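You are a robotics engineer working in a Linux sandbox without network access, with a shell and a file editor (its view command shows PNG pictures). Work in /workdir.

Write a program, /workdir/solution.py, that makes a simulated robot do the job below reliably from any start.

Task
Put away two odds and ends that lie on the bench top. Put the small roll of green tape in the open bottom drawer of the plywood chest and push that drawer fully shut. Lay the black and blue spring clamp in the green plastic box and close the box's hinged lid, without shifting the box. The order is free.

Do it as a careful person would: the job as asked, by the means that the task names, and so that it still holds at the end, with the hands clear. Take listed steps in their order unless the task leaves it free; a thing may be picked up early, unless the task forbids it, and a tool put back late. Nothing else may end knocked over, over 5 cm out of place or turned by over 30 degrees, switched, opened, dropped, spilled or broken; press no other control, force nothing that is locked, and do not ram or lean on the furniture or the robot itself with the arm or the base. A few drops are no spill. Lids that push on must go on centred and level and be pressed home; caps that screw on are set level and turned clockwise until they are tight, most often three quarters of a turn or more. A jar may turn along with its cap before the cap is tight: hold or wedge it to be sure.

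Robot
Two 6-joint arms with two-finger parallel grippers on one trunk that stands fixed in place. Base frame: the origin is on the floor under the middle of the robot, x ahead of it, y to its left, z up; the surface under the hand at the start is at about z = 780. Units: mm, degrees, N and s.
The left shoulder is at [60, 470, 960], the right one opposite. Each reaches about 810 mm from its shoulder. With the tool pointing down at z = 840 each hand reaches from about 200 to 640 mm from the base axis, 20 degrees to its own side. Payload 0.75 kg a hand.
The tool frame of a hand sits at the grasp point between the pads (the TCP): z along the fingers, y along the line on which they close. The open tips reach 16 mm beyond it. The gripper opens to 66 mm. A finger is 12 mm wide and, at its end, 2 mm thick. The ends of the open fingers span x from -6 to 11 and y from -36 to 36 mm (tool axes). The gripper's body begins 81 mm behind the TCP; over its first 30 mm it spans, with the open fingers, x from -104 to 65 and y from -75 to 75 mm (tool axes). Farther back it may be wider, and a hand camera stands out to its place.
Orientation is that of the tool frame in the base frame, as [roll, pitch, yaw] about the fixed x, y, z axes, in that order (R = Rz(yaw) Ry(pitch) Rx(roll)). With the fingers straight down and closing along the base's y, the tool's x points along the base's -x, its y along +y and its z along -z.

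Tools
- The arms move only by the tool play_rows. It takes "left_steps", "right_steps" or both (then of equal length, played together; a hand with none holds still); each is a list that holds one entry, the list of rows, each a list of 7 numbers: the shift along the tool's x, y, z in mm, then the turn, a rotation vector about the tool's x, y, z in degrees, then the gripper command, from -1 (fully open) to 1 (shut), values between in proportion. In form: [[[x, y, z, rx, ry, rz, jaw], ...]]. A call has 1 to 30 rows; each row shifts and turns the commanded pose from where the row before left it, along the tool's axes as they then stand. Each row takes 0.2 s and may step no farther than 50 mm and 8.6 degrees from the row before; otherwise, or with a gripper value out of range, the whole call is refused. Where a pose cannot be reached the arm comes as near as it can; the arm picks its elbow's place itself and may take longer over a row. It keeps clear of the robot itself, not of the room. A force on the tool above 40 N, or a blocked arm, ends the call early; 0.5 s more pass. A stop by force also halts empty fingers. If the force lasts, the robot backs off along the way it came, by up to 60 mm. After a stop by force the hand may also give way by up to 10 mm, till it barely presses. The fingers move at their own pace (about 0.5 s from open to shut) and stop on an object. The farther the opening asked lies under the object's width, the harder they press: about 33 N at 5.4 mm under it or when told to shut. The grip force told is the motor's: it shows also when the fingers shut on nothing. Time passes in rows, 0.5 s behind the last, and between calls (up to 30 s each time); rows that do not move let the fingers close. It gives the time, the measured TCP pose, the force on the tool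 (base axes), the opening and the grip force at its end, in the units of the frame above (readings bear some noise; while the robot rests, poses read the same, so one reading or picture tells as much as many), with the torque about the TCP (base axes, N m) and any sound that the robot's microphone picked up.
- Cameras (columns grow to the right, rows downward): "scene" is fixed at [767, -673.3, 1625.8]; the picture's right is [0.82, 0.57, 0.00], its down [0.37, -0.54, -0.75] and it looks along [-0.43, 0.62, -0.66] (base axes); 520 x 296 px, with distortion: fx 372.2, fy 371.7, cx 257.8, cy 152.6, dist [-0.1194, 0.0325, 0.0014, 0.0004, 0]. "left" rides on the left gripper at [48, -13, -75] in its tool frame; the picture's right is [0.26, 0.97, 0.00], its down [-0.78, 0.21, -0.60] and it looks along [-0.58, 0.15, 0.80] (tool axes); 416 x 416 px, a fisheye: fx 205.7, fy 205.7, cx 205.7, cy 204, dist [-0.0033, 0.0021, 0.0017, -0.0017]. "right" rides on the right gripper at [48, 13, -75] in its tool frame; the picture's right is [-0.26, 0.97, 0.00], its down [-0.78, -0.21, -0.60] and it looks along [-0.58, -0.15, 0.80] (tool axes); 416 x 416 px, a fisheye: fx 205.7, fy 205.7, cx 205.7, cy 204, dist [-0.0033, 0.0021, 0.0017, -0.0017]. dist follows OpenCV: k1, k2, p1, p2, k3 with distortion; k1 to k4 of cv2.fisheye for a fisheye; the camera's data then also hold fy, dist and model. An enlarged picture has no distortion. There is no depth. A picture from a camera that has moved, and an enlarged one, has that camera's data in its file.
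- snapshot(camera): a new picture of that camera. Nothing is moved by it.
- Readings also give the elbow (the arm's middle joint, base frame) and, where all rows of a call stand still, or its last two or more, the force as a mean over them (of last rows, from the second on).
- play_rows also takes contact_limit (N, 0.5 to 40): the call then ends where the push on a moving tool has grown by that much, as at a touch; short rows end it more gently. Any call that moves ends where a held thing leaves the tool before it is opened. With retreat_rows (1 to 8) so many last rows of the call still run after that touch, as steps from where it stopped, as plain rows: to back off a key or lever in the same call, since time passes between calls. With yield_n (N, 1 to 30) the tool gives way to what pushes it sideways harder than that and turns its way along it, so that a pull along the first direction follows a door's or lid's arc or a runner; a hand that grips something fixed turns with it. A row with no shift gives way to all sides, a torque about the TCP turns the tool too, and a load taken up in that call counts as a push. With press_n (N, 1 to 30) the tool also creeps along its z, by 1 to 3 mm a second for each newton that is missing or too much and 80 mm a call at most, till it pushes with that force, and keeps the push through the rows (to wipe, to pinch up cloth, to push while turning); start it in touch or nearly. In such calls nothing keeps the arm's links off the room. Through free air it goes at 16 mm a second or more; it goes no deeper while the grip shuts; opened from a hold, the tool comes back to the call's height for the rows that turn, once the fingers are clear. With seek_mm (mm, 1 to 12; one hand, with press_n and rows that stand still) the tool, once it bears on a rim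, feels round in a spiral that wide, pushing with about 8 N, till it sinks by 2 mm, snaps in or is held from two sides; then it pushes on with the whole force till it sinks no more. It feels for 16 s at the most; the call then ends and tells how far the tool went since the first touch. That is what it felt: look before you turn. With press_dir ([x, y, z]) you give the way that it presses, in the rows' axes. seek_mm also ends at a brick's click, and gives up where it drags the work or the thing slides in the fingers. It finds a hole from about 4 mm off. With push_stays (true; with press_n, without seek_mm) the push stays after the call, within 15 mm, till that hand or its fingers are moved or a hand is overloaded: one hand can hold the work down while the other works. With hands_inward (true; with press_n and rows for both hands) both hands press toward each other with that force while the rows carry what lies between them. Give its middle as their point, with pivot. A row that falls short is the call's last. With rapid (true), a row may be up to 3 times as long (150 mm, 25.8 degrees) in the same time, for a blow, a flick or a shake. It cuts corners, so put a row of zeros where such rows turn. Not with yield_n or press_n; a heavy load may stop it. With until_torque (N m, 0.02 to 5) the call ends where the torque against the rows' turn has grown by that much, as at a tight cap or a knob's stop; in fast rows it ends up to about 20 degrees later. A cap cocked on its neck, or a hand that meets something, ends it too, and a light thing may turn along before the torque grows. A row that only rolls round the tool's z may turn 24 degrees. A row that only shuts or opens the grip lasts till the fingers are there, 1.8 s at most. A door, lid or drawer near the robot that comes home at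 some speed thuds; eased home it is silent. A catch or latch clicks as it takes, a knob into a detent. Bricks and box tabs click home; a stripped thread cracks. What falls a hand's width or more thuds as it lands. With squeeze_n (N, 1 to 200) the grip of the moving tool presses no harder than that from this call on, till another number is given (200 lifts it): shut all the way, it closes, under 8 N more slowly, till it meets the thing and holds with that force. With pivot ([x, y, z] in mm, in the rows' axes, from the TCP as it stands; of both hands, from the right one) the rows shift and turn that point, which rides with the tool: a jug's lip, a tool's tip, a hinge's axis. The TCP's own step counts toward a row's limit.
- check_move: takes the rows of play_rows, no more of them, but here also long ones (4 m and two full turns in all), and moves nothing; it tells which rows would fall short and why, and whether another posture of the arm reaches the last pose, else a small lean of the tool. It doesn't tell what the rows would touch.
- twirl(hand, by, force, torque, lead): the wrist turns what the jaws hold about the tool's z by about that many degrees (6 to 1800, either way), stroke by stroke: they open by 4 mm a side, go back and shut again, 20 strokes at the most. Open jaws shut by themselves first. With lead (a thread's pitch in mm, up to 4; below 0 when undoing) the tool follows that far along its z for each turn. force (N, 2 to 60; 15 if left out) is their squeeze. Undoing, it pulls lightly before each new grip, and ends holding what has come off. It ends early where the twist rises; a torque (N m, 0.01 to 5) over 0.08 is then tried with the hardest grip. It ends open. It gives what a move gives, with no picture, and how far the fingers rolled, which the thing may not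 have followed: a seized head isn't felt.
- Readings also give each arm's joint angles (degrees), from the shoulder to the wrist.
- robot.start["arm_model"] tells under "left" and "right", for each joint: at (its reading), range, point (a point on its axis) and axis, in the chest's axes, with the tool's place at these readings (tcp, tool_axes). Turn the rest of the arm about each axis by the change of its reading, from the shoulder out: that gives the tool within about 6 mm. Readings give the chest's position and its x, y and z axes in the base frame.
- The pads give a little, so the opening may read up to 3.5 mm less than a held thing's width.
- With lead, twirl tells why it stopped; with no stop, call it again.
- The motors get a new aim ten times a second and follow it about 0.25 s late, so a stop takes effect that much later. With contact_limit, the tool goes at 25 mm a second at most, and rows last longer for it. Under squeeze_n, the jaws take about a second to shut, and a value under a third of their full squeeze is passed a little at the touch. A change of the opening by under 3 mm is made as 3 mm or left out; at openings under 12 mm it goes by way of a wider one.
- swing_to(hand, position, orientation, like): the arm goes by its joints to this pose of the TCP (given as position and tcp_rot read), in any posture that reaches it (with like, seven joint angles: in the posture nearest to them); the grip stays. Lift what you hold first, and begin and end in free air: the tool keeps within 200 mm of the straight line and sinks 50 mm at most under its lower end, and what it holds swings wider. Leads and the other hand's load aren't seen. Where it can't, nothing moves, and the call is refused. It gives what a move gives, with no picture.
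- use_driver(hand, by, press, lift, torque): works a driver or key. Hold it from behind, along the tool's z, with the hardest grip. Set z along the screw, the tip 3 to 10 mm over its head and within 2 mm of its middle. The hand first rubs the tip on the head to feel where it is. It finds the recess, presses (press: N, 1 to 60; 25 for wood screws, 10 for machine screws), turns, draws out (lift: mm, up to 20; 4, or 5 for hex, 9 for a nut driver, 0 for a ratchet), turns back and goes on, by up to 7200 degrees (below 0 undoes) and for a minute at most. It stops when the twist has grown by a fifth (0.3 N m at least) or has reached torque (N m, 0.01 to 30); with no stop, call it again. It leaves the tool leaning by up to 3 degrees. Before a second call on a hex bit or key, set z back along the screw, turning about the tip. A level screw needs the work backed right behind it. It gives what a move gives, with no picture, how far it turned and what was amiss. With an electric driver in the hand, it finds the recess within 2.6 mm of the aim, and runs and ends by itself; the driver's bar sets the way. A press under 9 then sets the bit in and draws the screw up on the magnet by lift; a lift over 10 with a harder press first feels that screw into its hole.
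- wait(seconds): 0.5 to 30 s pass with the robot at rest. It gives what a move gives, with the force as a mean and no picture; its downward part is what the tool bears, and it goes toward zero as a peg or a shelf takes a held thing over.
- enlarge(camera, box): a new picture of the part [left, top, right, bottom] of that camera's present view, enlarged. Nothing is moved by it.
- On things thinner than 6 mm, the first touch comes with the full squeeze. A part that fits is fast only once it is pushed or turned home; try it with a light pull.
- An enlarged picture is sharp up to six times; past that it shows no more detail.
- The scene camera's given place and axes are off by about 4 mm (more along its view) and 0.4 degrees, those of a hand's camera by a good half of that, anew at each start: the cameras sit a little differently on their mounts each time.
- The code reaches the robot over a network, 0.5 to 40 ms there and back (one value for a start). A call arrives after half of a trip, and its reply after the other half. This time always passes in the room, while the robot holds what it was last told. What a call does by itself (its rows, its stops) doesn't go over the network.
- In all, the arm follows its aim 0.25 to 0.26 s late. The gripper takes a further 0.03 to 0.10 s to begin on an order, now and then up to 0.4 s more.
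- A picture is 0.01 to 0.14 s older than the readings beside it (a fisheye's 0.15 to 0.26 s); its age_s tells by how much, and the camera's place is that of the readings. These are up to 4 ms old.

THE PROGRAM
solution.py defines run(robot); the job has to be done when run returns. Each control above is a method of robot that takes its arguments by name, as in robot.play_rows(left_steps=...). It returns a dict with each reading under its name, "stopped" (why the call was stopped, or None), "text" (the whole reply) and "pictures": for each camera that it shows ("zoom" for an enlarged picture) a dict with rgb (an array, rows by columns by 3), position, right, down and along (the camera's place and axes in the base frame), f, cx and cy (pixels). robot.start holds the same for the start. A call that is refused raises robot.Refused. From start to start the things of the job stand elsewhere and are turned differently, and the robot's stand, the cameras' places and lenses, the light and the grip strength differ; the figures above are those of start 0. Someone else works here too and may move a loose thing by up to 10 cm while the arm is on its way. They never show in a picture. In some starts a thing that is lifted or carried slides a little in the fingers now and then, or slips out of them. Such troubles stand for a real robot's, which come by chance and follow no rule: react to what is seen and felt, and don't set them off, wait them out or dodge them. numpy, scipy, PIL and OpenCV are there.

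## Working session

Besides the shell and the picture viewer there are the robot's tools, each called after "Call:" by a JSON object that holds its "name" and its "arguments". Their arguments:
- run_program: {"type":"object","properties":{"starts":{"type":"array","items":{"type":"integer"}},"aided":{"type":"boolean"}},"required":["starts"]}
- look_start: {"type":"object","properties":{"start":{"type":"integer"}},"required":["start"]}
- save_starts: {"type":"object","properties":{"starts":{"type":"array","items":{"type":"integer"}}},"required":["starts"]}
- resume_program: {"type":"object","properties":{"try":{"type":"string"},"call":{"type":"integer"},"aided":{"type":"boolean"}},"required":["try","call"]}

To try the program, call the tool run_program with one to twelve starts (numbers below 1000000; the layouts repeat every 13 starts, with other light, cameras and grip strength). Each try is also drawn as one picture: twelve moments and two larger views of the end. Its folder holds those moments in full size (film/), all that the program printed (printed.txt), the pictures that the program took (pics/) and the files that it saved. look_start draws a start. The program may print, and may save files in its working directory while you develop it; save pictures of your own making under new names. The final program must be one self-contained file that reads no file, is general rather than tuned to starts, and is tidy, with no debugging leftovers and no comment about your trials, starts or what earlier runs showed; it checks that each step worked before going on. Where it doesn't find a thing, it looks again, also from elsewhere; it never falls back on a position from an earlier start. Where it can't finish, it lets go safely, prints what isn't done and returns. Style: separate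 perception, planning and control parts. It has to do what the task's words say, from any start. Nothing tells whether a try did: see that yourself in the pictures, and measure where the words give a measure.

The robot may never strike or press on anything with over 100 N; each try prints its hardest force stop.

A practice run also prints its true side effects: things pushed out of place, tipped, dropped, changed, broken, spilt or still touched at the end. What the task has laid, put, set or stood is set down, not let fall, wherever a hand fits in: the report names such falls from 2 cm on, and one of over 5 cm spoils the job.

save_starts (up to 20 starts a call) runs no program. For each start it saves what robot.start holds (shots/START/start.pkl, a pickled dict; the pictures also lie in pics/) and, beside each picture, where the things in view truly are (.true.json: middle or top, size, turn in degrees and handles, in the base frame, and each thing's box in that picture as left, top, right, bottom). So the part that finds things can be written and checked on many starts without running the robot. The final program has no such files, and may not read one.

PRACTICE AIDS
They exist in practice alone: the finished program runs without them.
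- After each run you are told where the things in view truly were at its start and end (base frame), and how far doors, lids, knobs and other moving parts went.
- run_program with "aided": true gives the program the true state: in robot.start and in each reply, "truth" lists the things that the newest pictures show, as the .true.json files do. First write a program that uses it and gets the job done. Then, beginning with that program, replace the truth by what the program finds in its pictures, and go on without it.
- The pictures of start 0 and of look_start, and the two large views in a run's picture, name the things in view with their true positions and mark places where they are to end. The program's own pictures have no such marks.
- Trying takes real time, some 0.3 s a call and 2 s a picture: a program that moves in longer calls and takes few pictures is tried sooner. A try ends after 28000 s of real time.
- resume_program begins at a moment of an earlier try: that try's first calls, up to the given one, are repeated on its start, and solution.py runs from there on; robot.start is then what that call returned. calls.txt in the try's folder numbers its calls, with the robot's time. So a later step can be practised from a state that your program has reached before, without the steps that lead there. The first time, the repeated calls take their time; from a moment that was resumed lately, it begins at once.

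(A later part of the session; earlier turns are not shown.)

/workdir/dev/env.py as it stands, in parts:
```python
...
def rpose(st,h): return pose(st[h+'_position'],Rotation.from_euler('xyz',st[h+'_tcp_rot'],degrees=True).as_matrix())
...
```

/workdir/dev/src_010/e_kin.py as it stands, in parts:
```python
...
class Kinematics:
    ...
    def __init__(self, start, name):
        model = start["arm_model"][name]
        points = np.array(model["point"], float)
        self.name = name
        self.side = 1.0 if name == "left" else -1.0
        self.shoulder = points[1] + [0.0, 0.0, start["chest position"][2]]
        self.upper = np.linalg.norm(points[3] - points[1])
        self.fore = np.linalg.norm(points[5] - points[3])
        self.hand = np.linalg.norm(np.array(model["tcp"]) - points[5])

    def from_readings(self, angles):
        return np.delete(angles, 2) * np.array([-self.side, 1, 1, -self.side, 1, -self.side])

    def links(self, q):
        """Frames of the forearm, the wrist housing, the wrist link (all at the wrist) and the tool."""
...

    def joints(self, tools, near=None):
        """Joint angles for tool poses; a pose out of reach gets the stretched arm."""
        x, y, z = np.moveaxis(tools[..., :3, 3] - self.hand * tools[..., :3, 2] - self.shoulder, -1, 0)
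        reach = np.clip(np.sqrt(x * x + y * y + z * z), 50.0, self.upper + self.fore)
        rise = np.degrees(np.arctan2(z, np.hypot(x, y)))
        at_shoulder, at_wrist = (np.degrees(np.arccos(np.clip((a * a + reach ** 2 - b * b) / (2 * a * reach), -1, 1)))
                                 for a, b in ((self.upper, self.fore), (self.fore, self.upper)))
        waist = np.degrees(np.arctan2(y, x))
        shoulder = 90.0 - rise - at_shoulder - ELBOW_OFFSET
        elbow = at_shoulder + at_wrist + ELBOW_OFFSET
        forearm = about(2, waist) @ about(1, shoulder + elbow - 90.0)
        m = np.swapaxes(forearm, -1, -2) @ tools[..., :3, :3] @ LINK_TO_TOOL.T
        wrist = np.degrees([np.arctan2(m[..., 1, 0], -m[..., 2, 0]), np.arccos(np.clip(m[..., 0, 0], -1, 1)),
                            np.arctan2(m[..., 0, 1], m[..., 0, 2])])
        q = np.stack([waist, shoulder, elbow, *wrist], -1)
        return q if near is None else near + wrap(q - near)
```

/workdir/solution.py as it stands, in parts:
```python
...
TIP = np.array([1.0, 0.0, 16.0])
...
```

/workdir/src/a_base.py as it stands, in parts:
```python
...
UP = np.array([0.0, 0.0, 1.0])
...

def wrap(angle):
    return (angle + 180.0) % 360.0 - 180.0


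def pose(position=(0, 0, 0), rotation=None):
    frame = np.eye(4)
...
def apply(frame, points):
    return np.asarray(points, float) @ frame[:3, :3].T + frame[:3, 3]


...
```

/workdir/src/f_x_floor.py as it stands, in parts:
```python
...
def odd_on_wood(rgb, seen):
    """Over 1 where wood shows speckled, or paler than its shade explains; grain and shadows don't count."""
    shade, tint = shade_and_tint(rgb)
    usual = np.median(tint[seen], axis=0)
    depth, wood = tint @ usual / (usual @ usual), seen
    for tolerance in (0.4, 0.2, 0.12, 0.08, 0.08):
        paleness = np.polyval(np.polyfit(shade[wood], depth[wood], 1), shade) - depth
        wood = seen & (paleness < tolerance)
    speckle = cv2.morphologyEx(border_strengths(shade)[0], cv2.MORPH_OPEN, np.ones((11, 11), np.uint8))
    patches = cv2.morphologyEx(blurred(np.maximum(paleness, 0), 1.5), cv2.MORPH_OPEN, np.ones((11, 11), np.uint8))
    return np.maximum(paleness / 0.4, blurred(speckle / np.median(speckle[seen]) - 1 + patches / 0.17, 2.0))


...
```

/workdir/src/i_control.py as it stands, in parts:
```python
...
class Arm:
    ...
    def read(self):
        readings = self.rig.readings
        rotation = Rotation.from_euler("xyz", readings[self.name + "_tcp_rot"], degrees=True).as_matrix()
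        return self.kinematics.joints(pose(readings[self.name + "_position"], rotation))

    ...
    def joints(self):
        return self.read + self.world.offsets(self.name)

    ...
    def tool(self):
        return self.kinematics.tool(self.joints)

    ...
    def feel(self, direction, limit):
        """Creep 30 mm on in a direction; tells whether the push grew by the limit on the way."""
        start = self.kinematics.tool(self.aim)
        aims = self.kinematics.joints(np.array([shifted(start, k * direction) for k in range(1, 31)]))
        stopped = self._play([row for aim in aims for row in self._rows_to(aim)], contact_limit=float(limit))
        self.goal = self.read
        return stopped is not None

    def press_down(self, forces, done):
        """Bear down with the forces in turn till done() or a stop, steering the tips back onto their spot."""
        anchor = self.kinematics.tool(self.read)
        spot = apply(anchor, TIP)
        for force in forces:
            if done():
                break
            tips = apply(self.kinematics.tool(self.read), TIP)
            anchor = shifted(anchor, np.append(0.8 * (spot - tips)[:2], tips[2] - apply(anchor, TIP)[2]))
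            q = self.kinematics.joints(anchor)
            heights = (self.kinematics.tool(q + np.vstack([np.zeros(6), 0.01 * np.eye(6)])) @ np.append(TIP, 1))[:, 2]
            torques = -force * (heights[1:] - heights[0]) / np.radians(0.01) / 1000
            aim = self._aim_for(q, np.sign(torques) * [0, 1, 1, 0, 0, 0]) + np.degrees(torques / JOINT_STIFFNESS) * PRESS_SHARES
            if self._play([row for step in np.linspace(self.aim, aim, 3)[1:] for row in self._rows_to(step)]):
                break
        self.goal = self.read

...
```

```bash
cd /workdir; cat src/j_job.py
```

```text
# --------------------------------------------------------------------------
# The job
# --------------------------------------------------------------------------

CHORES = (("tape", "chest"), ("clamp", "box"))
UNDONE = {"tape": "the tape isn't in the drawer", "chest": "the drawer isn't shut",
          "clamp": "the clamp isn't in the box", "box": "the box's lid isn't closed"}
PRESS_FORCES = (2, 4, 6, 8, 10, 12, 14, 17, 20, 23, 26, 29, 32, 35)


def grid_on(frame, xs, ys, z):
    return apply(frame, list(itertools.product(xs, ys, [z])))


class Worker:
    """Looking about and getting about, with both arms."""

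    def __init__(self, robot):
        self.rig = Rig(robot)
        self.world = World({hand: Kinematics(robot.start, hand) for hand in HANDS})
        self.planner = Planner(self.world)
        self.arms = {hand: Arm(self.rig, self.world, hand) for hand in HANDS}
        self.first_views = [self._view(camera, robot.start["pictures"][camera]) for camera in ("scene", *HANDS)]

    def _view(self, camera, picture):
        return View(camera, picture, {hand: (arm.read, arm.width) for hand, arm in self.arms.items()})

    def view(self, camera):
        return self._view(camera, self.rig.call("snapshot", camera=camera)["pictures"][camera])

    def zoom(self, place, size):
        """An enlarged view from the scene camera of about that size round a place, if it is in view."""
        scene = self.first_views[0]
        middle, half = scene.project(place), size / 2 * scene.focal[0] / np.linalg.norm(place - scene.eye)
        box = np.clip([middle - half, middle + half], 0, scene.size).astype(int)
        if np.min(box[1] - box[0]) > half:
            return self._view("scene", self.rig.call("enlarge", camera="scene", box=box.ravel().tolist())["pictures"]["zoom"])
        return None

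    def look_at(self, targets, distance=260.0, last_eye=None):
        """Bring a hand's camera to bear on the targets and take a picture."""
        plan = self.choose(lambda hand: self.planner.viewpoint(hand, targets, self.arms[hand].joints, distance, last_eye))
        if plan.margin < 0:
            return None
        if plan.hand not in self.world.held:
            self.arms[plan.hand].opening = FULL_OPENING
        self.travel(plan.hand, plan.poses)
        return self.view(plan.hand)

    def look_into_drawer(self):
        opening = self.world.joint("chest")
        drawer = drawer_frame(self.world.frame("chest"), opening)
        return self.look_at(grid_on(drawer, np.linspace(80, opening - 50, 3), (-70, 0, 70), DRAWER_FLOOR + 5), 330)

    def landmarks(self, name):
        """Points that a camera should see to make out a thing."""
        frame, joint = self.world.frame(name), self.world.joint(name)
        if name == "box":
            return np.vstack([grid_on(frame, (-112, 112), (-76, 76), 50), grid_on(lid_frame(frame, joint), (-112, 112), [-150], 12)])
        if name == "chest":
            return grid_on(drawer_frame(frame, joint), [-3], (-135, 0, 135), DRAWER_TOP + 3)
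        return grid_on(frame, (-25, 25), (-25, 25), 20) if name == "tape" else grid_on(frame, (-75, 60), (-35, 35), 25)

    def sighted(self, view, name, earlier=()):
        """Take in a view; tells whether the thing shows, where it was or elsewhere."""
        if view is None:
            return False
        if self.world.observe(view).get(name, 0.0) >= GOOD_SUPPORT or find(self.world, [view, *earlier], name, tumbled=True):
            return True
        return name == "tape" and self.world.knows("chest") and tape_in_drawer(self.world, view)

    def search_views(self, name):
        """Ever more views in which a thing may show: first of where it was, then of the whole bench."""
        places = [np.array([380.0, y, self.world.bench]) for y in (0, 280, -280)]
        if self.world.knows(name):
            places.sort(key=lambda place: np.linalg.norm(place - self.world.frame(name)[:3, 3]))
            yield self.look_at(self.landmarks(name))
        yield self.view("scene")
        for place in places:
            yield self.zoom(place, 420)
        if name == "tape" and self.world.knows("chest") and self.world.joint("chest") > 150:
            yield self.look_into_drawer()
        for place in places:
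            yield self.look_at(grid_on(pose(place), (-110, 0, 110), (-150, 0, 150), 25), 340)

    def locate(self, name):
        """Look about till the thing shows; what shows only from afar or at a slant is checked from another side."""
        views = []
        for view in filter(None, self.search_views(name)):
            if self.sighted(view, name, views[:1]):
                if name in FLOORS or self.in_drawer(name) or (view.camera != "scene" and self.world.lies_flat(name)):
                    return
                second = self.look_at(self.landmarks(name), last_eye=view.eye)
                if second is None or self.sighted(second, name, [view]):
                    return
            views.append(view)
        if name not in FLOORS:
            self.world.forget(name)
        raise Setback(f"the {name} can't be seen")

    def in_drawer(self, name):
        return self.world.knows("chest") and self.world.contains("chest", name)

    def confirm(self, view, name, planned):
        """The motion of a thing from the frame that a plan took for it; a large one calls for a new plan."""
        if not self.sighted(view, name):
            raise Setback(f"the {name} isn't where it was", name)
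        now = self.world.frame(name)
        if name == "tape":
            now = pose(now[:3, 3], Rotation.align_vectors([now[:3, 2]], [planned[:3, 2]])[0].as_matrix() @ planned[:3, :3])
        motion = now @ inverse(planned)
        if np.linalg.norm((now - planned)[:3, 3]) > 22 or np.linalg.norm(turn_vector(motion[:3, :3])) > 7:
            raise Setback(f"the {name} has been moved", None if self.world.lies_flat(name) else name)
        return motion

    def survey(self):
        for view in self.first_views:
            self.world.observe(view)
            for name in THINGS:
                if not self.world.knows(name):
                    find(self.world, [view], name)

    def is_parked(self, hand):
        return np.abs(self.arms[hand].joints - PARKED)[:3].max() < 12

    def choose(self, plan_for):
        """The better of the hands' plans; while a hand holds something, it alone moves."""
        return max(map(plan_for, self.world.held or HANDS), key=lambda plan: plan.merit - 3 * self.is_parked(plan.hand))

    def mover(self, hand):
        return self.planner.mover(hand, max(self.arms[hand].opening, self.arms[hand].width))

    def go(self, hand, joints):
        arm = self.arms[hand]
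        path, lack = self.mover(hand).route(arm.joints, joints)
        if lack > 22:
            raise Setback(f"the {hand} arm has no free way")
        arm.follow(path[1:], 0.75 * BRISK if hand in self.world.held else BRISK)

    def park(self, hand):
        if not self.is_parked(hand):
            self.go(hand, PARKED)

    def travel(self, hand, tool):
        self.park("right" if hand == "left" else "left")
        self.go(hand, self.world.kinematics[hand].joints(tool))

    def withdraw(self, hand):
        """Climb out of whatever tight place the hand is in."""
        arm, mover = self.arms[hand], self.mover(hand)
        if mover.clearance(arm.joints) < 15:
            in_drawer = self.world.knows("chest") and self.world.within("chest", arm.tool[:3, 3])
            height = max(arm.tool[2, 3] + 50, in_drawer * (self.world.bench + DRAWER_TOP + 55))
            arm.slide(mover.way_up(arm.tool, height)[1:], GENTLE)


class Job(Worker):
    """The two chores: a thing goes into its holder, which is then shut."""

    def __init__(self, robot):
        super().__init__(robot)
        self.drawer_floor = None
        self.grip = None  # the grip that the fingers were last shut in
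        self.done = set()

    def check_hold(self, hand, widths=(4, 62)):
        """Note it, and raise a setback, if the hand has lost what it held."""
        name, grasp = self.world.held[hand]
        if not widths[0] < self.arms[hand].width < widths[1]:
            del self.world.held[hand]
            self.world.put(name, self.world.lying(name, self.arms[hand].tool @ inverse(grasp)))
            raise Setback(f"the {name} isn't in the hand", name)

    def take(self, grip, plan):
        arm, name, tools, planned = self.arms[plan.hand], grip.name, plan.poses[:2], self.world.frame(grip.name)
        arm.opening = grip.approach
        self.travel(plan.hand, tools[0])
        for share, rest in ((0.48, 12.0), (0.0, 8.0)):
            motion = self.confirm(self.view(plan.hand), name, planned)
            tools, planned = motion @ tools, motion @ planned
            way = (tools[0] - tools[1])[:3, 3]
            arm.slide([shifted(tools[1], (share + 0.35) * way), shifted(tools[1], share * way)], GENTLE)
            arm.settle(shifted(tools[1], share * way), 2.5, rest)
        self.grip, self.world.held[plan.hand] = grip, (name, plan.poses[2] @ inverse(tools[1]) @ arm.tool)
        self.world.forget(name)
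        arm.set_opening(0.0)
        self.check_hold(plan.hand, grip.widths)
        arm.slide(tools[:1], CALM)
        self.check_hold(plan.hand)

    def release(self, hand):
        name, grasp = self.world.held.pop(hand)
        self.world.put(name, self.world.lying(name, self.arms[hand].tool @ inverse(grasp)))
        self.arms[hand].set_opening(self.grip.release)
        self.grip = None

    def set_down(self, hand, goal):
        """Set the held thing down in the goal; tells whether it fits there as it sits in the hand."""
        arm, name = self.arms[hand], self.grip.name
        self.world.observe_held(self.view(hand))
        plan = self.planner.transfer(hand, self.grip, goal)
        if plan.margin < 1:
            return False
        grasp, rest = plan.poses[2:]
        planned = self.world.frame(goal.holder) if goal.holder else None
        way = self.planner.mover(hand, self.grip.release).way_up(rest @ grasp, goal.clear_height)
        self.travel(hand, way[-1])
        self.check_hold(hand)
        view = self.view(hand)
        self.world.observe_held(view)
        if np.abs(apply(inverse(grasp), OUTLINES[name]) - apply(inverse(self.world.held[hand][1]), OUTLINES[name])).max() > 6:
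            raise Setback(f"the {name} has slid in the fingers")
        if goal.holder:
            way = self.confirm(view, goal.holder, planned) @ way
        arm.settle(way[-1], 4.0, 40.0)
        arm.slide(way[-2:0:-1], GENTLE)
        self.check_hold(hand)
        arm.settle(way[1], 3.0)
        arm.slide(way[:1], GENTLE)
        self.check_hold(hand)
        self.release(hand)
        arm.slide(way[1:], GENTLE)
        if goal.holder == "chest" or not self.sighted(self.view(hand), name):
            self.locate(name)
        return True

    def goal_in(self, holder):
        if holder == "box":
            return InBox(self.world)
        if self.drawer_floor is None:
            view = self.look_into_drawer()
            if not self.sighted(view, "chest"):
                raise Setback("the inside of the drawer can't be seen", "chest")
            opening = self.world.joint("chest")
            floor = shifted(drawer_frame(self.world.frame("chest"), opening), DRAWER_FLOOR * UP)
            bounds = (DRAWER_INNER_FRONT, opening), (-DRAWER_INNER_HALF, DRAWER_INNER_HALF)
            self.drawer_floor = FloorMap(self.world, view, floor, *bounds, odd_on_wood)
        return InDrawer(self.world, self.drawer_floor)

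    def map_bench(self):
        top = pose(self.world.bench * UP)
        view = self.look_at(grid_on(top, (280, 400), (-130, 0, 130), 5), 360) or self.view("scene")
        self.world.observe(view)
        return FloorMap(self.world, view, top, *RELAY_AREA, odd_on_bench)

    def plan_leg(self, name, goal):
        """A grip, a plan and a goal: the holder or, if that is too tight from where the thing lies, a place on the bench."""
        def plan(grip, to, taking=True):
            return self.choose(lambda hand: self.planner.transfer(hand, grip, to, taking))

        direct = plan(GRIPS[name][0], goal)
        if direct.margin >= 5:
            return GRIPS[name][0], direct, goal
        floor_map, taker = self.map_bench(), plan(GRIPS[name][0], goal, taking=False)
        bench, legs = OnBench(self.world, name, taker.hand, floor_map), []
        for grip in GRIPS[name]:
            direct, relay = plan(grip, goal), plan(grip, bench)
            legs += [(direct.margin, (grip, direct, goal)), (min(relay.margin, taker.margin) - 3, (grip, relay, bench))]
            if max(direct.margin, legs[-1][0]) >= 3:
                break
        return max(legs, key=lambda leg: leg[0])[1]

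    def carry(self, name, holder):
        """One leg of a thing's way into its holder."""
        goal = self.goal_in(holder)
        if not self.world.held:
            grip, plan, goal = self.plan_leg(name, goal)
            if plan.margin < 1:
                raise Setback(f"the {name} is out of reach", name)
            self.take(grip, plan)
        hand, = self.world.held
        if not self.set_down(hand, goal):
            self.put_back(hand)

    def put_back(self, hand):
        if not self.set_down(hand, OnBench(self.world, self.grip.name, hand, self.map_bench())):
            raise Setback("there's no room to set things down")

    def stowed(self, name, holder):
        if not self.world.knows(name) or not self.world.contains(holder, name):
            return False
        corners = apply(inverse(self.world.frame(holder)) @ self.world.frame(name), OUTLINES[name])
        return np.all(np.abs(corners) < (103, 67, 56)) if holder == "box" else corners[:, 2].max() < DRAWER_TOP - 20

    def shut_drawer(self):
        plan = self.choose(self.planner.drawer_push)
        if plan.margin < 1:
            raise Setback("the drawer's front is out of reach", "chest")
        arm, tools, chest = self.arms[plan.hand], plan.poses, self.world.frame("chest")
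        inward = chest[:3, 0]
        arm.opening = 0.0
        self.travel(plan.hand, tools[0])
        arm.settle(tools[0], 5.0, 40.0)
        try:
            arm.slide([*(tool for tool in tools[1:] if (tools[-1] - tool)[:3, 3] @ inward > 20),
                       shifted(tools[-1], -12 * inward)], CALM, touching=True)
            touched = arm.feel(inward, np.clip(32 - np.linalg.norm(arm.force), 8, 20))
            if not touched or arm.miss(tools[-1]) @ inward > 3:
                arm.feel(inward, 40)
        finally:
            self.world.set_joint("chest", max(arm.miss(tools[-1]) @ inward, 0), 5)
            arm.slide([shifted(arm.tool, -45 * inward)], CALM)
        self.sighted(self.zoom(apply(chest, DRAWER_TOP * UP), 520), "chest")
        if self.world.joint("chest") > 5:
            raise Setback("the drawer hasn't gone home", "chest")

    def tip_lid(self):
        plan = self.choose(self.planner.lid_push)
        if plan.margin < 1:
            raise Setback("the lid is out of reach", "box")
        arm, tools, planned = self.arms[plan.hand], plan.poses, self.world.frame("box")
        arm.opening = 0.0
        self.travel(plan.hand, shifted(tools[0], 50 * UP))
        tools = self.confirm(self.view(plan.hand), "box", planned) @ tools
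        arm.slide(tools[:1], CALM)
        arm.slide([*tools[1:], shifted(tools[-1], 25 * UP)], GENTLE)
        self.world.set_joint("box", 3, 4)

    def press_lid(self):
        plan = self.choose(lambda hand: self.planner.lid_press(hand, self.arms[hand].joints))
        if plan.margin < 1:
            raise Setback("the lid is out of reach", "box")
        arm, (above, on), planned = self.arms[plan.hand], plan.poses, self.world.frame("box")
        arm.opening = 0.0
        self.travel(plan.hand, above)
        on = self.confirm(self.view(plan.hand), "box", planned) @ on
        if self.world.joint("box") > LID_DOWN:
            raise Setback("the lid hasn't come down", "box")
        arm.slide([shifted(on, 18 * UP)], GENTLE)
        arm.settle(shifted(on, 18 * UP), 3.0)
        arm.slide([shifted(on, 10 * UP)], 3.0, touching=True)
        arm.press_down(PRESS_FORCES, lambda: self.rig.heard("click"))
        arm.slide([shifted(arm.tool, 40 * UP)], GENTLE)

    def shut_lid(self):
        if self.world.joint("box") > LID_DOWN:
            self.rig.sounds.clear()
            self.tip_lid()
        if not self.rig.heard("click"):
            self.press_lid()
        if not self.rig.heard("click"):
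            raise Setback("the lid hasn't clicked shut", "box")

    def recover(self, doubt):
        """After a setback: open a hand that has lost its hold, get clear and look again."""
        for hand in list(self.world.held):
            try:
                self.check_hold(hand)
            except Setback as loss:
                doubt = loss.doubt
        for hand, arm in self.arms.items():
            if self.grip and not self.world.held and arm.opening == 0:
                arm.set_opening(min(max(arm.width + 12, self.grip.release), FULL_OPENING))
            self.withdraw(hand)
        self.grip = self.grip if self.world.held else None
        if doubt:
            self.locate(doubt)

    def advance(self, name, holder):
        """Do the next step of a chore."""
        for needed in (*FLOORS, name):
            if not (self.world.knows(needed) or needed in self.done or (needed == name and self.world.held)):
                self.locate(needed)
        if self.stowed(name, holder):
            self.done.add(name)
            self.world.forget(name)
        if name in self.done:
            (self.shut_drawer if holder == "chest" else self.shut_lid)()
            self.done.add(holder)
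        else:
            self.carry(name, holder)

    def persist(self, step, finished, tries):
        """Repeat a step, recovering from setbacks, till it is finished; gives the last setback."""
        setback, pending = None, False
        for _ in range(tries):
            if finished() and not pending:
                break
            try:
                if pending:
                    self.recover(setback.doubt)
                pending = False
                if not finished():
                    step()
            except Setback as error:
                setback, pending = error, True
        return setback

    def let_go(self):
        """Leave nothing in the hands: on a bare place if there is one, else lowered till it touches."""
        self.persist(lambda: self.put_back(*self.world.held), lambda: not self.world.held, 3)
        for hand in list(self.world.held):
            any(self.arms[hand].feel(-UP, 8) for _ in range(12))
            self.release(hand)

    def stand_clear(self):
        for hand in HANDS:
            self.withdraw(hand)
            self.park(hand)

    def do(self):
        self.survey()
        setbacks = {}
        for name, holder in 2 * CHORES:
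            setbacks[name] = self.persist(lambda: self.advance(name, holder), lambda: holder in self.done, 9)
            self.let_go()
        self.persist(self.stand_clear, lambda: all(map(self.is_parked, HANDS)), 3)
        for name, holder in CHORES:
            if holder not in self.done:
                undone = " and ".join(UNDONE[part] for part in (name, holder) if part not in self.done)
                print(f"Not done: {undone} ({setbacks[name] or 'too many tries'}).")


def run(robot):
    Job(robot).do()
```

```bash
cd /workdir; ps aux | grep mock | head; tail -5 /tmp/faults.txt | cut -c1-600; cat dev/mock.py; grep -n "49[0-9] " /tmp/mock3380/log.txt | head -20
```

```text
agent     3563  0.0  0.0   4320  2692 ?        S    22:13   0:00 grep mock
  paleness = np.polyval(np.polyfit(shade[wood], depth[wood], 1), shade) - depth
solution.py:919: RankWarning: Polyfit may be poorly conditioned
  paleness = np.polyval(np.polyfit(shade[wood], depth[wood], 1), shade) - depth
['the left arm was stopped (the held thing left the tool)', "the tape isn't in the hand", 'the right arm was stopped (the held thing left the tool)', "the clamp isn't in the hand", 'the right arm was stopped (the held thing left the tool)', "the clamp isn't in the hand"]
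5 tape in True drawer 0 clamp in True lid 0 {'gap': (-1, 'right', 84)} 46s /tmp/mock3457
"""Kinematic mock with flat-shaded rendering of the models: smoke test of solution.py's logic. usage: mock.py start [fault]"""
import sys,os,pickle,copy,time,numpy as np,cv2
sys.path.insert(0,'/workdir/dev'); from cam import truth,start
import env as E
from env import pose,apply,inverse,turn,Rotation,HANDS,unit,shifted,UP
COL={'green':(60,150,70),'cream':(220,210,170),'blue':(60,90,200),'dark':(40,40,42),'wood':(190,130,60),'panel':(190,195,205),None:(140,133,122)}
class Robot:
    class Refused(Exception): pass
    def __init__(s,i,faults):
        st=start(i); s.K={h:E.Kinematics(st,h) for h in HANDS}; s.faults=faults; s.rng=np.random.default_rng(i+int(os.environ.get('SEED',0))*100)
        s.T={n:list(v) for n,v in E.true_frames(truth(i)).items()}; s.r={k:v for k,v in st.items() if k!='pictures'}
        s.q={h:s.K[h].joints(E.rpose(st,h)) for h in HANDS}; s.w={h:66. for h in HANDS}; s.cmd={}; s.held=None; s.pics=st['pictures']; s.worst={}; s.clicked=False
        s.mount={h:inverse(E.rpose(st,h))@pose(st['pictures'][h]['position'],np.array([st['pictures'][h][k] for k in('right','down','along')]).T) for h in HANDS}
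        for h in HANDS: s.hold(h)
        s.start=dict(s.r,pictures={c:s.pic(c) for c in('scene',*HANDS)})
    def sag(s,h,q): return E.Arm._sag_and_band(type('A',(),{'kinematics':s.K[h]}),q)
    def hold(s,h): s.cmd[h]=s.K[h].tool(s.q[h]-s.sag(h,s.q[h])[0])
    def pic(s,c,box=None):
        p={k:v for k,v in s.pics[c].items() if k!='rgb'}; H,W=s.pics[c]['rgb'].shape[:2]
        if c!='scene': F=s.K[c].tool(s.q[c])@s.mount[c]; p.update(position=F[:3,3],right=F[:3,0],down=F[:3,1],along=F[:3,2])
        if box is not None:
            k=416/max(box[2]-box[0],box[3]-box[1]); W,H=int((box[2]-box[0])*k),int((box[3]-box[1])*k); p.pop('dist'); p.pop('model'); p.pop('fy')
            p.update(f=p['f']*k,cx=(p['cx']-box[0])*k,cy=(p['cy']-box[1])*k)
        v=E.View(c,dict(p,rgb=np.zeros((H,W,3))),{h:(s.q[h],s.w[h]) for h in HANDS}); px=np.stack(np.meshgrid(np.arange(W),np.arange(H)),-1).reshape(-1,2); rays=v.rays(px)
        parts=E.World(s.K).robot_parts(v,np.eye(4))
        for n,(F,j) in s.T.items():
            if n in s.faults.get('hide',()): continue
            if n=='chest':
                Dr=E.drawer_frame(F,j); parts+=[(E.DRAWER[0],Dr)]+[(E.block(*b,'wood'),Dr) for b in(((13,26),(-130,130),(15,190)),((13,300),(-130,130),(15,26)),((13,300),(-130,-117),(15,190)),((13,300),(117,130),(15,190)))]+[(c_,F) for c_ in E.CARCASS]
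            elif n=='box': parts+=[(E.LID,E.lid_frame(F,j)),(E.Solid(np.vstack([E.ring(100,64,19,0),E.ring(102,66,21,4)]),'green'),F)]; 
            else: parts+=E.placed_parts(n,F,j)
        d=np.full(len(rays),np.inf); im=np.tile(np.array(COL[None],float),(len(rays),1))
        F=s.T['box'][0]; t=E.BOX.hit(apply(inverse(F),v.eye),rays@F[:3,:3]); im[t<np.inf]=COL['green']; d[t<np.inf]=t[t<np.inf]+200
        for so,F in parts:
            C=apply(F,so.corners); m=C.mean(0); R=np.linalg.norm(C-m,axis=1).max(); D=np.linalg.norm(m-v.eye)
            i=np.flatnonzero(rays@unit(m-v.eye)>np.sqrt(1-(R/D)**2)) if D>R else np.arange(len(rays))
            t=so.hit(apply(inverse(F),v.eye),rays[i]@F[:3,:3]); k=t<d[i]; d[i[k]]=t[k]; im[i[k]]=COL[so.colour]
        p['rgb']=np.clip(cv2.GaussianBlur(im.reshape(H,W,3),(0,0),.7)+s.rng.normal(0,2,(H,W,3)),0,255).astype(np.uint8); return p
    def reply(s,stopped=None,text='',**k):
        for h in HANDS:
            T=s.K[h].tool(s.q[h]); s.r.update({h+'_position':T[:3,3],h+'_tcp_rot':Rotation.from_matrix(T[:3,:3]).as_euler('xyz',degrees=True),h+'_grip_width':s.w[h]})
        return dict(s.r,stopped=stopped,text=text,**k)
    def snapshot(s,camera): return s.reply(pictures={camera:s.pic(camera)})
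    def enlarge(s,camera,box): return s.reply(pictures={'zoom':s.pic(camera,box)})
    def world(s):
        w=E.World(s.K)
        for n,(F,j) in s.T.items(): w.put(n,F,j)
        return w
    def drop(s):
        n=s.held[1]; s.T[n][0]=s.world().lying(n,s.T[n][0]); s.held=None
    def play_rows(s,left_steps=None,right_steps=None,contact_limit=None):
        h='left' if left_steps else 'right'; text=''
        for row in (left_steps or right_steps)[0]:
            assert np.linalg.norm(row[:3])<=50 and np.linalg.norm(row[3:6])<=8.6 and abs(row[6])<=1
            s.r['time']+=.2; s.cmd[h]=s.cmd[h]@pose(row[:3],turn(row[3:6])); c=s.K[h].joints(s.cmd[h]); sag,band=s.sag(h,c+s.sag(h,c)[0]); s.q[h]=np.clip(s.q[h],c+sag-band,c+sag+band)
            T=s.K[h].tool(s.q[h]); want=(1-row[6])*33; tip=apply(T,E.TIP)
            if s.held and s.held[0]==h:
                s.T[s.held[1]][0]=T@s.held[2]
                if want>0: s.drop(); s.w[h]=want
                elif s.rng.random()<s.faults.get('slip',0): s.drop(); s.w[h]=0; s.hold(h); return s.reply('the held thing left the tool')
            else:
                if want==0 and s.w[h]>0:
                    for n,wd,pt in(('tape',13.3,None),('clamp',53,(22,0,12))):
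                        l=apply(inverse(s.T[n][0]),tip)
                        if (abs(np.hypot(*l[:2])-23)<10 if n=='tape' else np.linalg.norm((l-pt)[:2])<16) and l[2]<16 and n not in s.faults.get('stuck',()): s.held=(h,n,inverse(T)@s.T[n][0]); want=wd
                s.w[h]=want
                for n in('tape','clamp','box'):
                    if s.faults.get('move')==n and np.linalg.norm(tip-s.T[n][0][:3,3])<220: s.faults.pop('move'); s.T[n][0]=shifted(s.T[n][0],s.faults.get('by',(-40,-30,0)))
            if s.w[h]==0:
                F,j=s.T['chest']; l=apply(inverse(F),tip)
                if abs(l[1])<130 and 15<l[2]<203 and -j<l[0]<-j+25:
                    new=max(-l[0],s.faults.get('jam',0)); 
                    if s.world().contains('chest','tape'): s.T['tape'][0]=shifted(s.T['tape'][0],(j-new)*F[:3,0])
                    s.T['chest'][1]=new
                    if -l[0]<new-1: s.q[h]=s.K[h].joints(shifted(T,(-l[0]-new)*F[:3,0])); s.hold(h); return s.reply('contact')
                F,j=s.T['box']; l=apply(inverse(E.lid_frame(F,j)),tip)
                if abs(l[0])<100 and -140<l[1]<-60 and 10<l[2]<27:
                    j-=np.degrees((27-l[2])/116); s.T['box'][1]=j if j>60 else 2.6 if j>0 or s.faults.get('noclick') else 0
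                    if s.T['box'][1]==0 and not s.clicked: s.clicked=True; text='heard: click'
                    if j<0: s.q[h]=s.K[h].joints(shifted(T,(27-l[2])*UP))
            if contact_limit and tip[2]<785: s.hold(h); return s.reply('contact')
            w=s.world(); R=E.Room(w,without=s.held[1] if s.held else None); g=float(E.Mover(s.K[h],R,s.w[h],None).clearance(s.q[h],('floor','item','lid','face') ))
            if g<s.worst.get('gap',(99,))[0]: s.worst['gap']=(round(g),h,round(s.r['time']))
        return s.reply(text=text)
if __name__=='__main__':
    os.makedirs(f'/tmp/mock{os.getpid()}',exist_ok=True); os.chdir(f'/tmp/mock{os.getpid()}')
    for i in map(int,sys.argv[1].split(',')):
        ns={}; exec(compile(open('/workdir/solution.py').read(),'solution.py','exec'),ns); r=Robot(i,eval(sys.argv[2]) if sys.argv[2:] else {}); t=time.time(); ns['run'](r); w=r.world()
        print(i,'tape in',w.contains('chest','tape'),'drawer %.0f'%r.T['chest'][1],'clamp in',w.contains('box','clamp'),'lid %.0f'%r.T['box'][1],r.worst,'%.0fs'%(time.time()-t),os.getcwd())
46:[24 58s]   l to [727. 306. 962.] miss [8.2 0.  0.1] F [ 1. -0.  1.] w0.0 d497 T
56:[27 62s]   l to [727. 306. 961.] miss [ 8.2  0.1 -0.1] F [ 1. -0.  1.] w0.0 d496 T
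67:[30 70s]   l to [727. 303. 963.] miss [ 8.3 -0.4  0.6] F [ 1. -0.  1.] w0.0 d499 T
78:[33 78s]   l to [727. 306. 961.] miss [ 8.2  0.1 -0.4] F [ 1. -0.  1.] w0.0 d499 T
96:[38 93s]   l to [691. 299. 962.] miss [-0.   0.   0.1] F [ 1. -0.  1.] w0.0 d496 
99:[39 95s]   l to [727. 302. 961.] miss [ 8.1  0.6 -0.7] F [ 1. -0.  1.] w0.0 d499 T
116:[45 107s]   l to [692. 305. 959.] miss [-0.   0.   0.1] F [ 1. -0.  1.] w0.0 d498 
348:[202 255s]   r to [ 240. -156. 1120.] miss [ 0.   0.  -0.2] F [-0. -2. -1.] w66.0 d494 
381:[224 271s]   r to [ 305. -198. 1108.] miss [ 0.   0.  -0.2] F [-0. -2. -1.] w66.0 d497 
414:[248 298s]   l to [727. 305. 963.] miss [ 8.2  0.  -0.1] F [ 1. -0.  1.] w0.0 d499 T
434:[254 308s]   l to [727. 306. 962.] miss [ 8.1  0.2 -0. ] F [ 1. -0.  1.] w0.0 d497 T
444:[257 312s]   l to [727. 306. 962.] miss [ 8.1  0.2 -0.1] F [ 1. -0.  1.] w0.0 d499 T
455:[260 320s]   l to [727. 304. 963.] miss [ 8.1  0.  -0.2] F [ 1. -0.  1.] w0.0 d499 T
465:[263 327s]   l to [727. 299. 962.] miss [ 8.1 -0.1 -0.1] F [ 1. -0.  1.] w0.0 d497 T
472:[265 332s]   l to [691. 269. 962.] miss [-0.   0.   0.1] F [ 1. -0.  1.] w0.0 d495 
760:[449 485s]   r to [ 204. -115. 1097.] miss [-0.   0.  -0.2] F [-0. -2. -1.] w66.0 d494 
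```

```bash
cd /workdir; ls runs | tail -20; cat dev/views.py
```

```text
009_start4
010_start1
010_start10
010_start11
010_start12
010_start2
010_start3
010_start5
010_start6
010_start7
010_start8
010_start9
011_start10
011_start4
011_start7
011_start9
012_start10
012_start4
012_start7
012_start9
from env import *
# usage: views.py run scale ncols view numbers...   (overlay of the world as it stood after that view)
def load_run(run):
    D=pickle.load(open(f'/workdir/runs/{run}/log.pkl','rb')); K={h:Kinematics(D['start'],h) for h in HANDS}
    return D,K
def restore(D,K,n):
    e=D['views'][n]; w=World(K); w.mean,w.cov,w.base,w.held=[copy.deepcopy(x) for x in e['world']]
    return w,View(e['camera'],e['picture'],e['postures'])
if __name__=='__main__':
    D,K=load_run(sys.argv[1]); ims=[]; sc=float(sys.argv[2])
    for n in (map(int,sys.argv[4:]) if sys.argv[4:] else range(3,len(D['views']))):
        w,v=restore(D,K,n)
        if w.held and v.camera in w.held:
            w.observe_held(v); nm,g=w.held.pop(v.camera); w.put(nm,K[v.camera].tool(v.postures[v.camera][0]+w.offsets(v.camera))@inverse(g),spread=np.zeros(7))
        w.observe(v)
        k=sc*416/max(v.size); im=draw(w,v,k); cv2.putText(im,str(n),(4,18),0,.6,(0,255,255),2); ims.append(im)
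    tile(ims,int(sys.argv[3]))
```

```bash
cd /workdir; grep -n " 49[2-9]s\]" /tmp/mock3380/log.txt | cut -c1-200; grep -n " 50[0-2]s\]" /tmp/mock3380/log.txt | cut -c1-200
```

```text
774:[458 492s]   press at [ 274.8 -161.7  856.3] F [-0.1 -2.1 -1.3]
775:[459 492s]   press at [ 274.9 -161.8  856.3] F [-0.1 -2.1 -1.3]
776:[460 492s]   press at [ 275.  -162.   856.3] F [-0.1 -2.1 -1.3]
777:[461 493s]   press at [ 275.  -161.9  856.3] F [-0.1 -2.1 -1.3]
778:[462 493s]   press at [ 274.5 -162.4  856.3] F [-0.1 -2.1 -1.3]
779:[463 494s]   press at [ 274.4 -162.5  856.3] F [-0.1 -2.1 -1.3]
780:[464 494s]   press at [ 273.9 -162.9  836.8] F [-0.1 -2.1 -1.3]
781:[465 494s]   press at [ 274.1 -162.6  815.7] F [-0.1 -2.1 -1.3]
782:[466 495s]   press at [ 273.6 -163.   792.9] F [-0.1 -2.1 -1.3]
783:[467 495s]   press at [ 273.3 -163.2  768.3] F [-0.1 -2.1 -1.3]
784:[469 497s]   r to [ 274. -162.  798.] miss [0.1 0.1 0. ] F [-0. -2. -1.] w0.0 d391 
785:[469 497s] SETBACK the lid hasn't clicked shut
786:[469 497s] WITHDRAW left
787:[469 497s] WITHDRAW right
788:[470 500s]   r to [ 264. -166.  852.] miss [ 0.1 -0.1 -0. ] F [-0. -2. -1.] w0.0 d374 
789:[470 500s]  route vias 1 lack 0
```

```bash
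cd /workdir; python - <<'E'
import re
def sub(f,a,b):
    s=open(f).read(); assert s.count(a)==1,(f,a,s.count(a)); open(f,'w').write(s.replace(a,b))
sub('src/f_x_floor.py','''    depth, wood = tint @ usual / (usual @ usual), seen
''','''    depth, wood = tint @ usual / (usual @ usual), seen
    terms = np.stack([shade, np.ones_like(shade)], -1)
''')
sub('src/f_x_floor.py','np.polyval(np.polyfit(shade[wood], depth[wood], 1), shade) - depth','terms @ np.linalg.lstsq(terms[wood], depth[wood], rcond=None)[0] - depth')
sub('src/e_kin.py','''        self.name = name
        self.side = 1.0 if name == "left" else -1.0
''','')
sub('src/e_kin.py','''    def from_readings(self, angles):
        return np.delete(angles, 2) * np.array([-self.side, 1, 1, -self.side, 1, -self.side])

''','')
sub('src/e_kin.py','def joints(self, tools, near=None):','def joints(self, tools):')
sub('src/e_kin.py','''        q = np.stack([waist, shoulder, elbow, *wrist], -1)
        return q if near is None else near + wrap(q - near)
''','''        return np.stack([waist, shoulder, elbow, *wrist], -1)
''')
sub('src/a_base.py','''def wrap(angle):
    return (angle + 180.0) % 360.0 - 180.0


''','')
sub('src/i_control.py','''        """Bear down with the forces in turn till done() or a stop, steering the tips back onto their spot."""''','''        """Bear down with the forces in turn, steering the tips back onto their spot, till done() or they sink away."""''')
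sub('src/i_control.py','''            if done():
                break
            tips = apply(self.kinematics.tool(self.read), TIP)
''','''            tips = apply(self.kinematics.tool(self.read), TIP)
            if done() or tips[2] < spot[2] - 25:
                break
''')
sub('src/j_job.py','''            any(self.arms[hand].feel(-UP, 8) for _ in range(12))
''','''            for _ in range(12):
                if self.arms[hand].feel(-UP, 8):
                    break
''')
E
grep -n "wrap(\|\.side\b\|from_readings\|kinematics.*\.name" src/*.py dev/*.py | grep -v "_wrap(" | cut -c1-150; sh dev/build.sh dev; python -m pyflakes solution.py 2>&1 | head; cd dev; export OMP_NUM_THREADS=1; timeout 500 python mock.py 2 2>&1 | tail -3; grep -n "press at" /workdir/runs/012_start*/log.txt | cut -c1-120 | head -40
```

```text
src/i_control.py:50:        return self.kinematics.joints(pose(readings[self.name + "_position"], rotation))
src/i_control.py:131:        way = [self.kinematics.tool(self.goal + self.world.offsets(self.name))]
dev/env.py:7:def mkview(cam,pic,st,K): return View(cam,pic,{h:(K[h].joints(rpose(st,h),K[h].from_readings(st[h+'_joint angles'])),st[h+'_grip_width'])
dev/env.py:22:        if n!='tape': s+=f',{wrap(yaw_of(G[:3,0])-yaw_of(F[:3,0])):.1f}d'
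dev/lag4.py:7:    q=K.joints(rpose(r,h)); qj=K.from_readings(r[h+'_joint angles']); c=K.joints(C,q)
dev/p6.py:14:        log.append((h,qc[h].copy(),q.copy(),K[h].joints(meas(h)),K[h].from_readings(st[h+'_joint angles']),st[h+'_force'],speed,r['stoppe
dev/p6.py:15:    for h in K: go(h,np.array([K[h].side*0,-20,90,0,105,0]),2)
dev/p6.py:23:        st.update(robot.wait(seconds=3)); log.append((h,qc[h].copy(),qc[h].copy(),K[h].joints(meas(h)),K[h].from_readings(st[h+'_joint an
dev/t7.py:4:    w=World(K); w.put('chest',level_pose(cx,cy,780,0),260); w.put('box',level_pose(350,-400*K[h].side,780,0),0); P=Planner(w); m=P.mover(h
2090 solution.py
python3.13: No module named pyflakes
2 tape in True drawer 0 clamp in True lid 0 {'gap': (10, 'left', 28)} 17s /tmp/mock3633
/workdir/runs/012_start10/log.txt:91:[59 150s]   press at [453.9   6.1 858.4] F [ 5.6 -4.   7.4]
/workdir/runs/012_start10/log.txt:92:[60 151s]   press at [454.1   5.9 858.1] F [-15.3  17.2   1.6]
/workdir/runs/012_start10/log.txt:93:[61 152s]   press at [454.2   5.9 858. ] F [-7.5  9.3  5.6]
/workdir/runs/012_start10/log.txt:94:[62 153s]   press at [454.1   6.1 857.8] F [0.2 0.3 8.1]
/workdir/runs/012_start10/log.txt:95:[63 154s]   press at [454.    6.4 857.3] F [ 14.1 -15.7  14.9]
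/workdir/runs/012_start10/log.txt:96:[64 155s]   press at [454.1   6.4 856.6] F [ 16.6 -20.1  17.5]
/workdir/runs/012_start10/log.txt:97:[65 156s]   press at [453.7   7.1 856.4] F [-1.1  1.6 13. ]
/workdir/runs/012_start10/log.txt:99:[66 156s]   press at [453.2   8.7 853.8] F [ 10.5 -10.9  18.6]
/workdir/runs/012_start4/log.txt:120:[69 170s]   press at [395.5 -54.9 858.2] F [-3.4 -3.6  3.3]
/workdir/runs/012_start4/log.txt:121:[70 172s]   press at [395.2 -54.9 857.5] F [ -9.7 -10.8   4.6]
/workdir/runs/012_start4/log.txt:122:[71 173s]   press at [395.3 -54.8 857.1] F [-7.2 -7.6  6.7]
/workdir/runs/012_start4/log.txt:123:[72 174s]   press at [395.3 -54.7 856.5] F [ 6.7  8.1 13.2]
/workdir/runs/012_start4/log.txt:124:[73 174s]   press at [395.3 -54.7 856.3] F [ 5.4  8.7 14.3]
/workdir/runs/012_start4/log.txt:125:[74 175s]   press at [395.3 -54.7 856.1] F [ 3.8  5.3 16.3]
/workdir/runs/012_start4/log.txt:126:[75 176s]   press at [395.4 -55.2 856.1] F [-0.4  1.6 16.1]
/workdir/runs/012_start4/log.txt:128:[76 177s]   press at [394.9 -55.8 852.9] F [-1.6  0.3 14.4]
/workdir/runs/012_start7/log.txt:101:[59 169s]   press at [ 257.4 -183.   863.1] F [0.8 2.  7.3]
/workdir/runs/012_start7/log.txt:102:[60 170s]   press at [ 257.  -184.6  861.7] F [0.9 4.4 6.1]
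/workdir/runs/012_start7/log.txt:103:[61 171s]   press at [ 256.7 -185.7  857.7] F [-2.3 -2.1  3.6]
/workdir/runs/012_start7/log.txt:104:[62 172s]   press at [ 256.8 -185.2  856.8] F [-3.1 -4.5 13.5]
/workdir/runs/012_start7/log.txt:105:[63 172s]   press at [ 256.8 -184.8  855.8] F [-10.  -16.2  14.2]
/workdir/runs/012_start7/log.txt:106:[64 173s]   press at [ 256.8 -184.6  855.6] F [ -7.4 -12.7  19.2]
/workdir/runs/012_start7/log.txt:108:[65 174s]   press at [ 256.6 -184.   852.4] F [ -9.5 -16.3  14.7]
/workdir/runs/012_start9/log.txt:89:[57 159s]   press at [399.2  23.7 858.2] F [ 2.  -3.6  6. ]
/workdir/runs/012_start9/log.txt:90:[58 160s]   press at [398.9  24.  856.7] F [ 1.4 -0.6  5.2]
/workdir/runs/012_start9/log.txt:91:[59 161s]   press at [398.9  24.1 855.9] F [-4.5  6.5  5.5]
/workdir/runs/012_start9/log.txt:92:[60 162s]   press at [398.8  24.2 855.7] F [ 3.4 -2.6 11.3]
/workdir/runs/012_start9/log.txt:93:[61 163s]   press at [399.1  24.5 855.5] F [-0.9  4.5 11. ]
/workdir/runs/012_start9/log.txt:94:[62 164s]   press at [399.2  24.5 855.2] F [-1.7  5.5 11.8]
/workdir/runs/012_start9/log.txt:95:[63 165s]   press at [399.2  24.6 855. ] F [-1.8  6.5 14.1]
/workdir/runs/012_start9/log.txt:96:[64 166s]   press at [399.2  24.9 853.9] F [-3.1  8.9 14.2]
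/workdir/runs/012_start9/log.txt:98:[65 166s]   press at [399.2  25.5 851.7] F [-2.8 11.1 16.8]
```

```bash
cd /workdir; python - <<'E'
s=open('dev/env.py').read()
s=s.replace("K[h].joints(rpose(st,h),K[h].from_readings(st[h+'_joint angles']))","K[h].joints(rpose(st,h))")
s=s.replace("def mkview","def wrap(a): return (a+180)%360-180\ndef mkview",1)
open('dev/env.py','w').write(s)
E
head -8 dev/env.py | cut -c1-200
```

```text
import sys, glob, pickle, json, time
sys.path.insert(0,'/workdir/dev')
for _f in sorted(glob.glob('/workdir/src/*.py')): exec(compile(open(_f).read(),_f,'exec'))
from cam import truth, start
np.set_printoptions(precision=1,suppress=True,linewidth=200)
def rpose(st,h): return pose(st[h+'_position'],Rotation.from_euler('xyz',st[h+'_tcp_rot'],degrees=True).as_matrix())
def wrap(a): return (a+180)%360-180
def mkview(cam,pic,st,K): return View(cam,pic,{h:(K[h].joints(rpose(st,h)),st[h+'_grip_width']) for h in HANDS})
```

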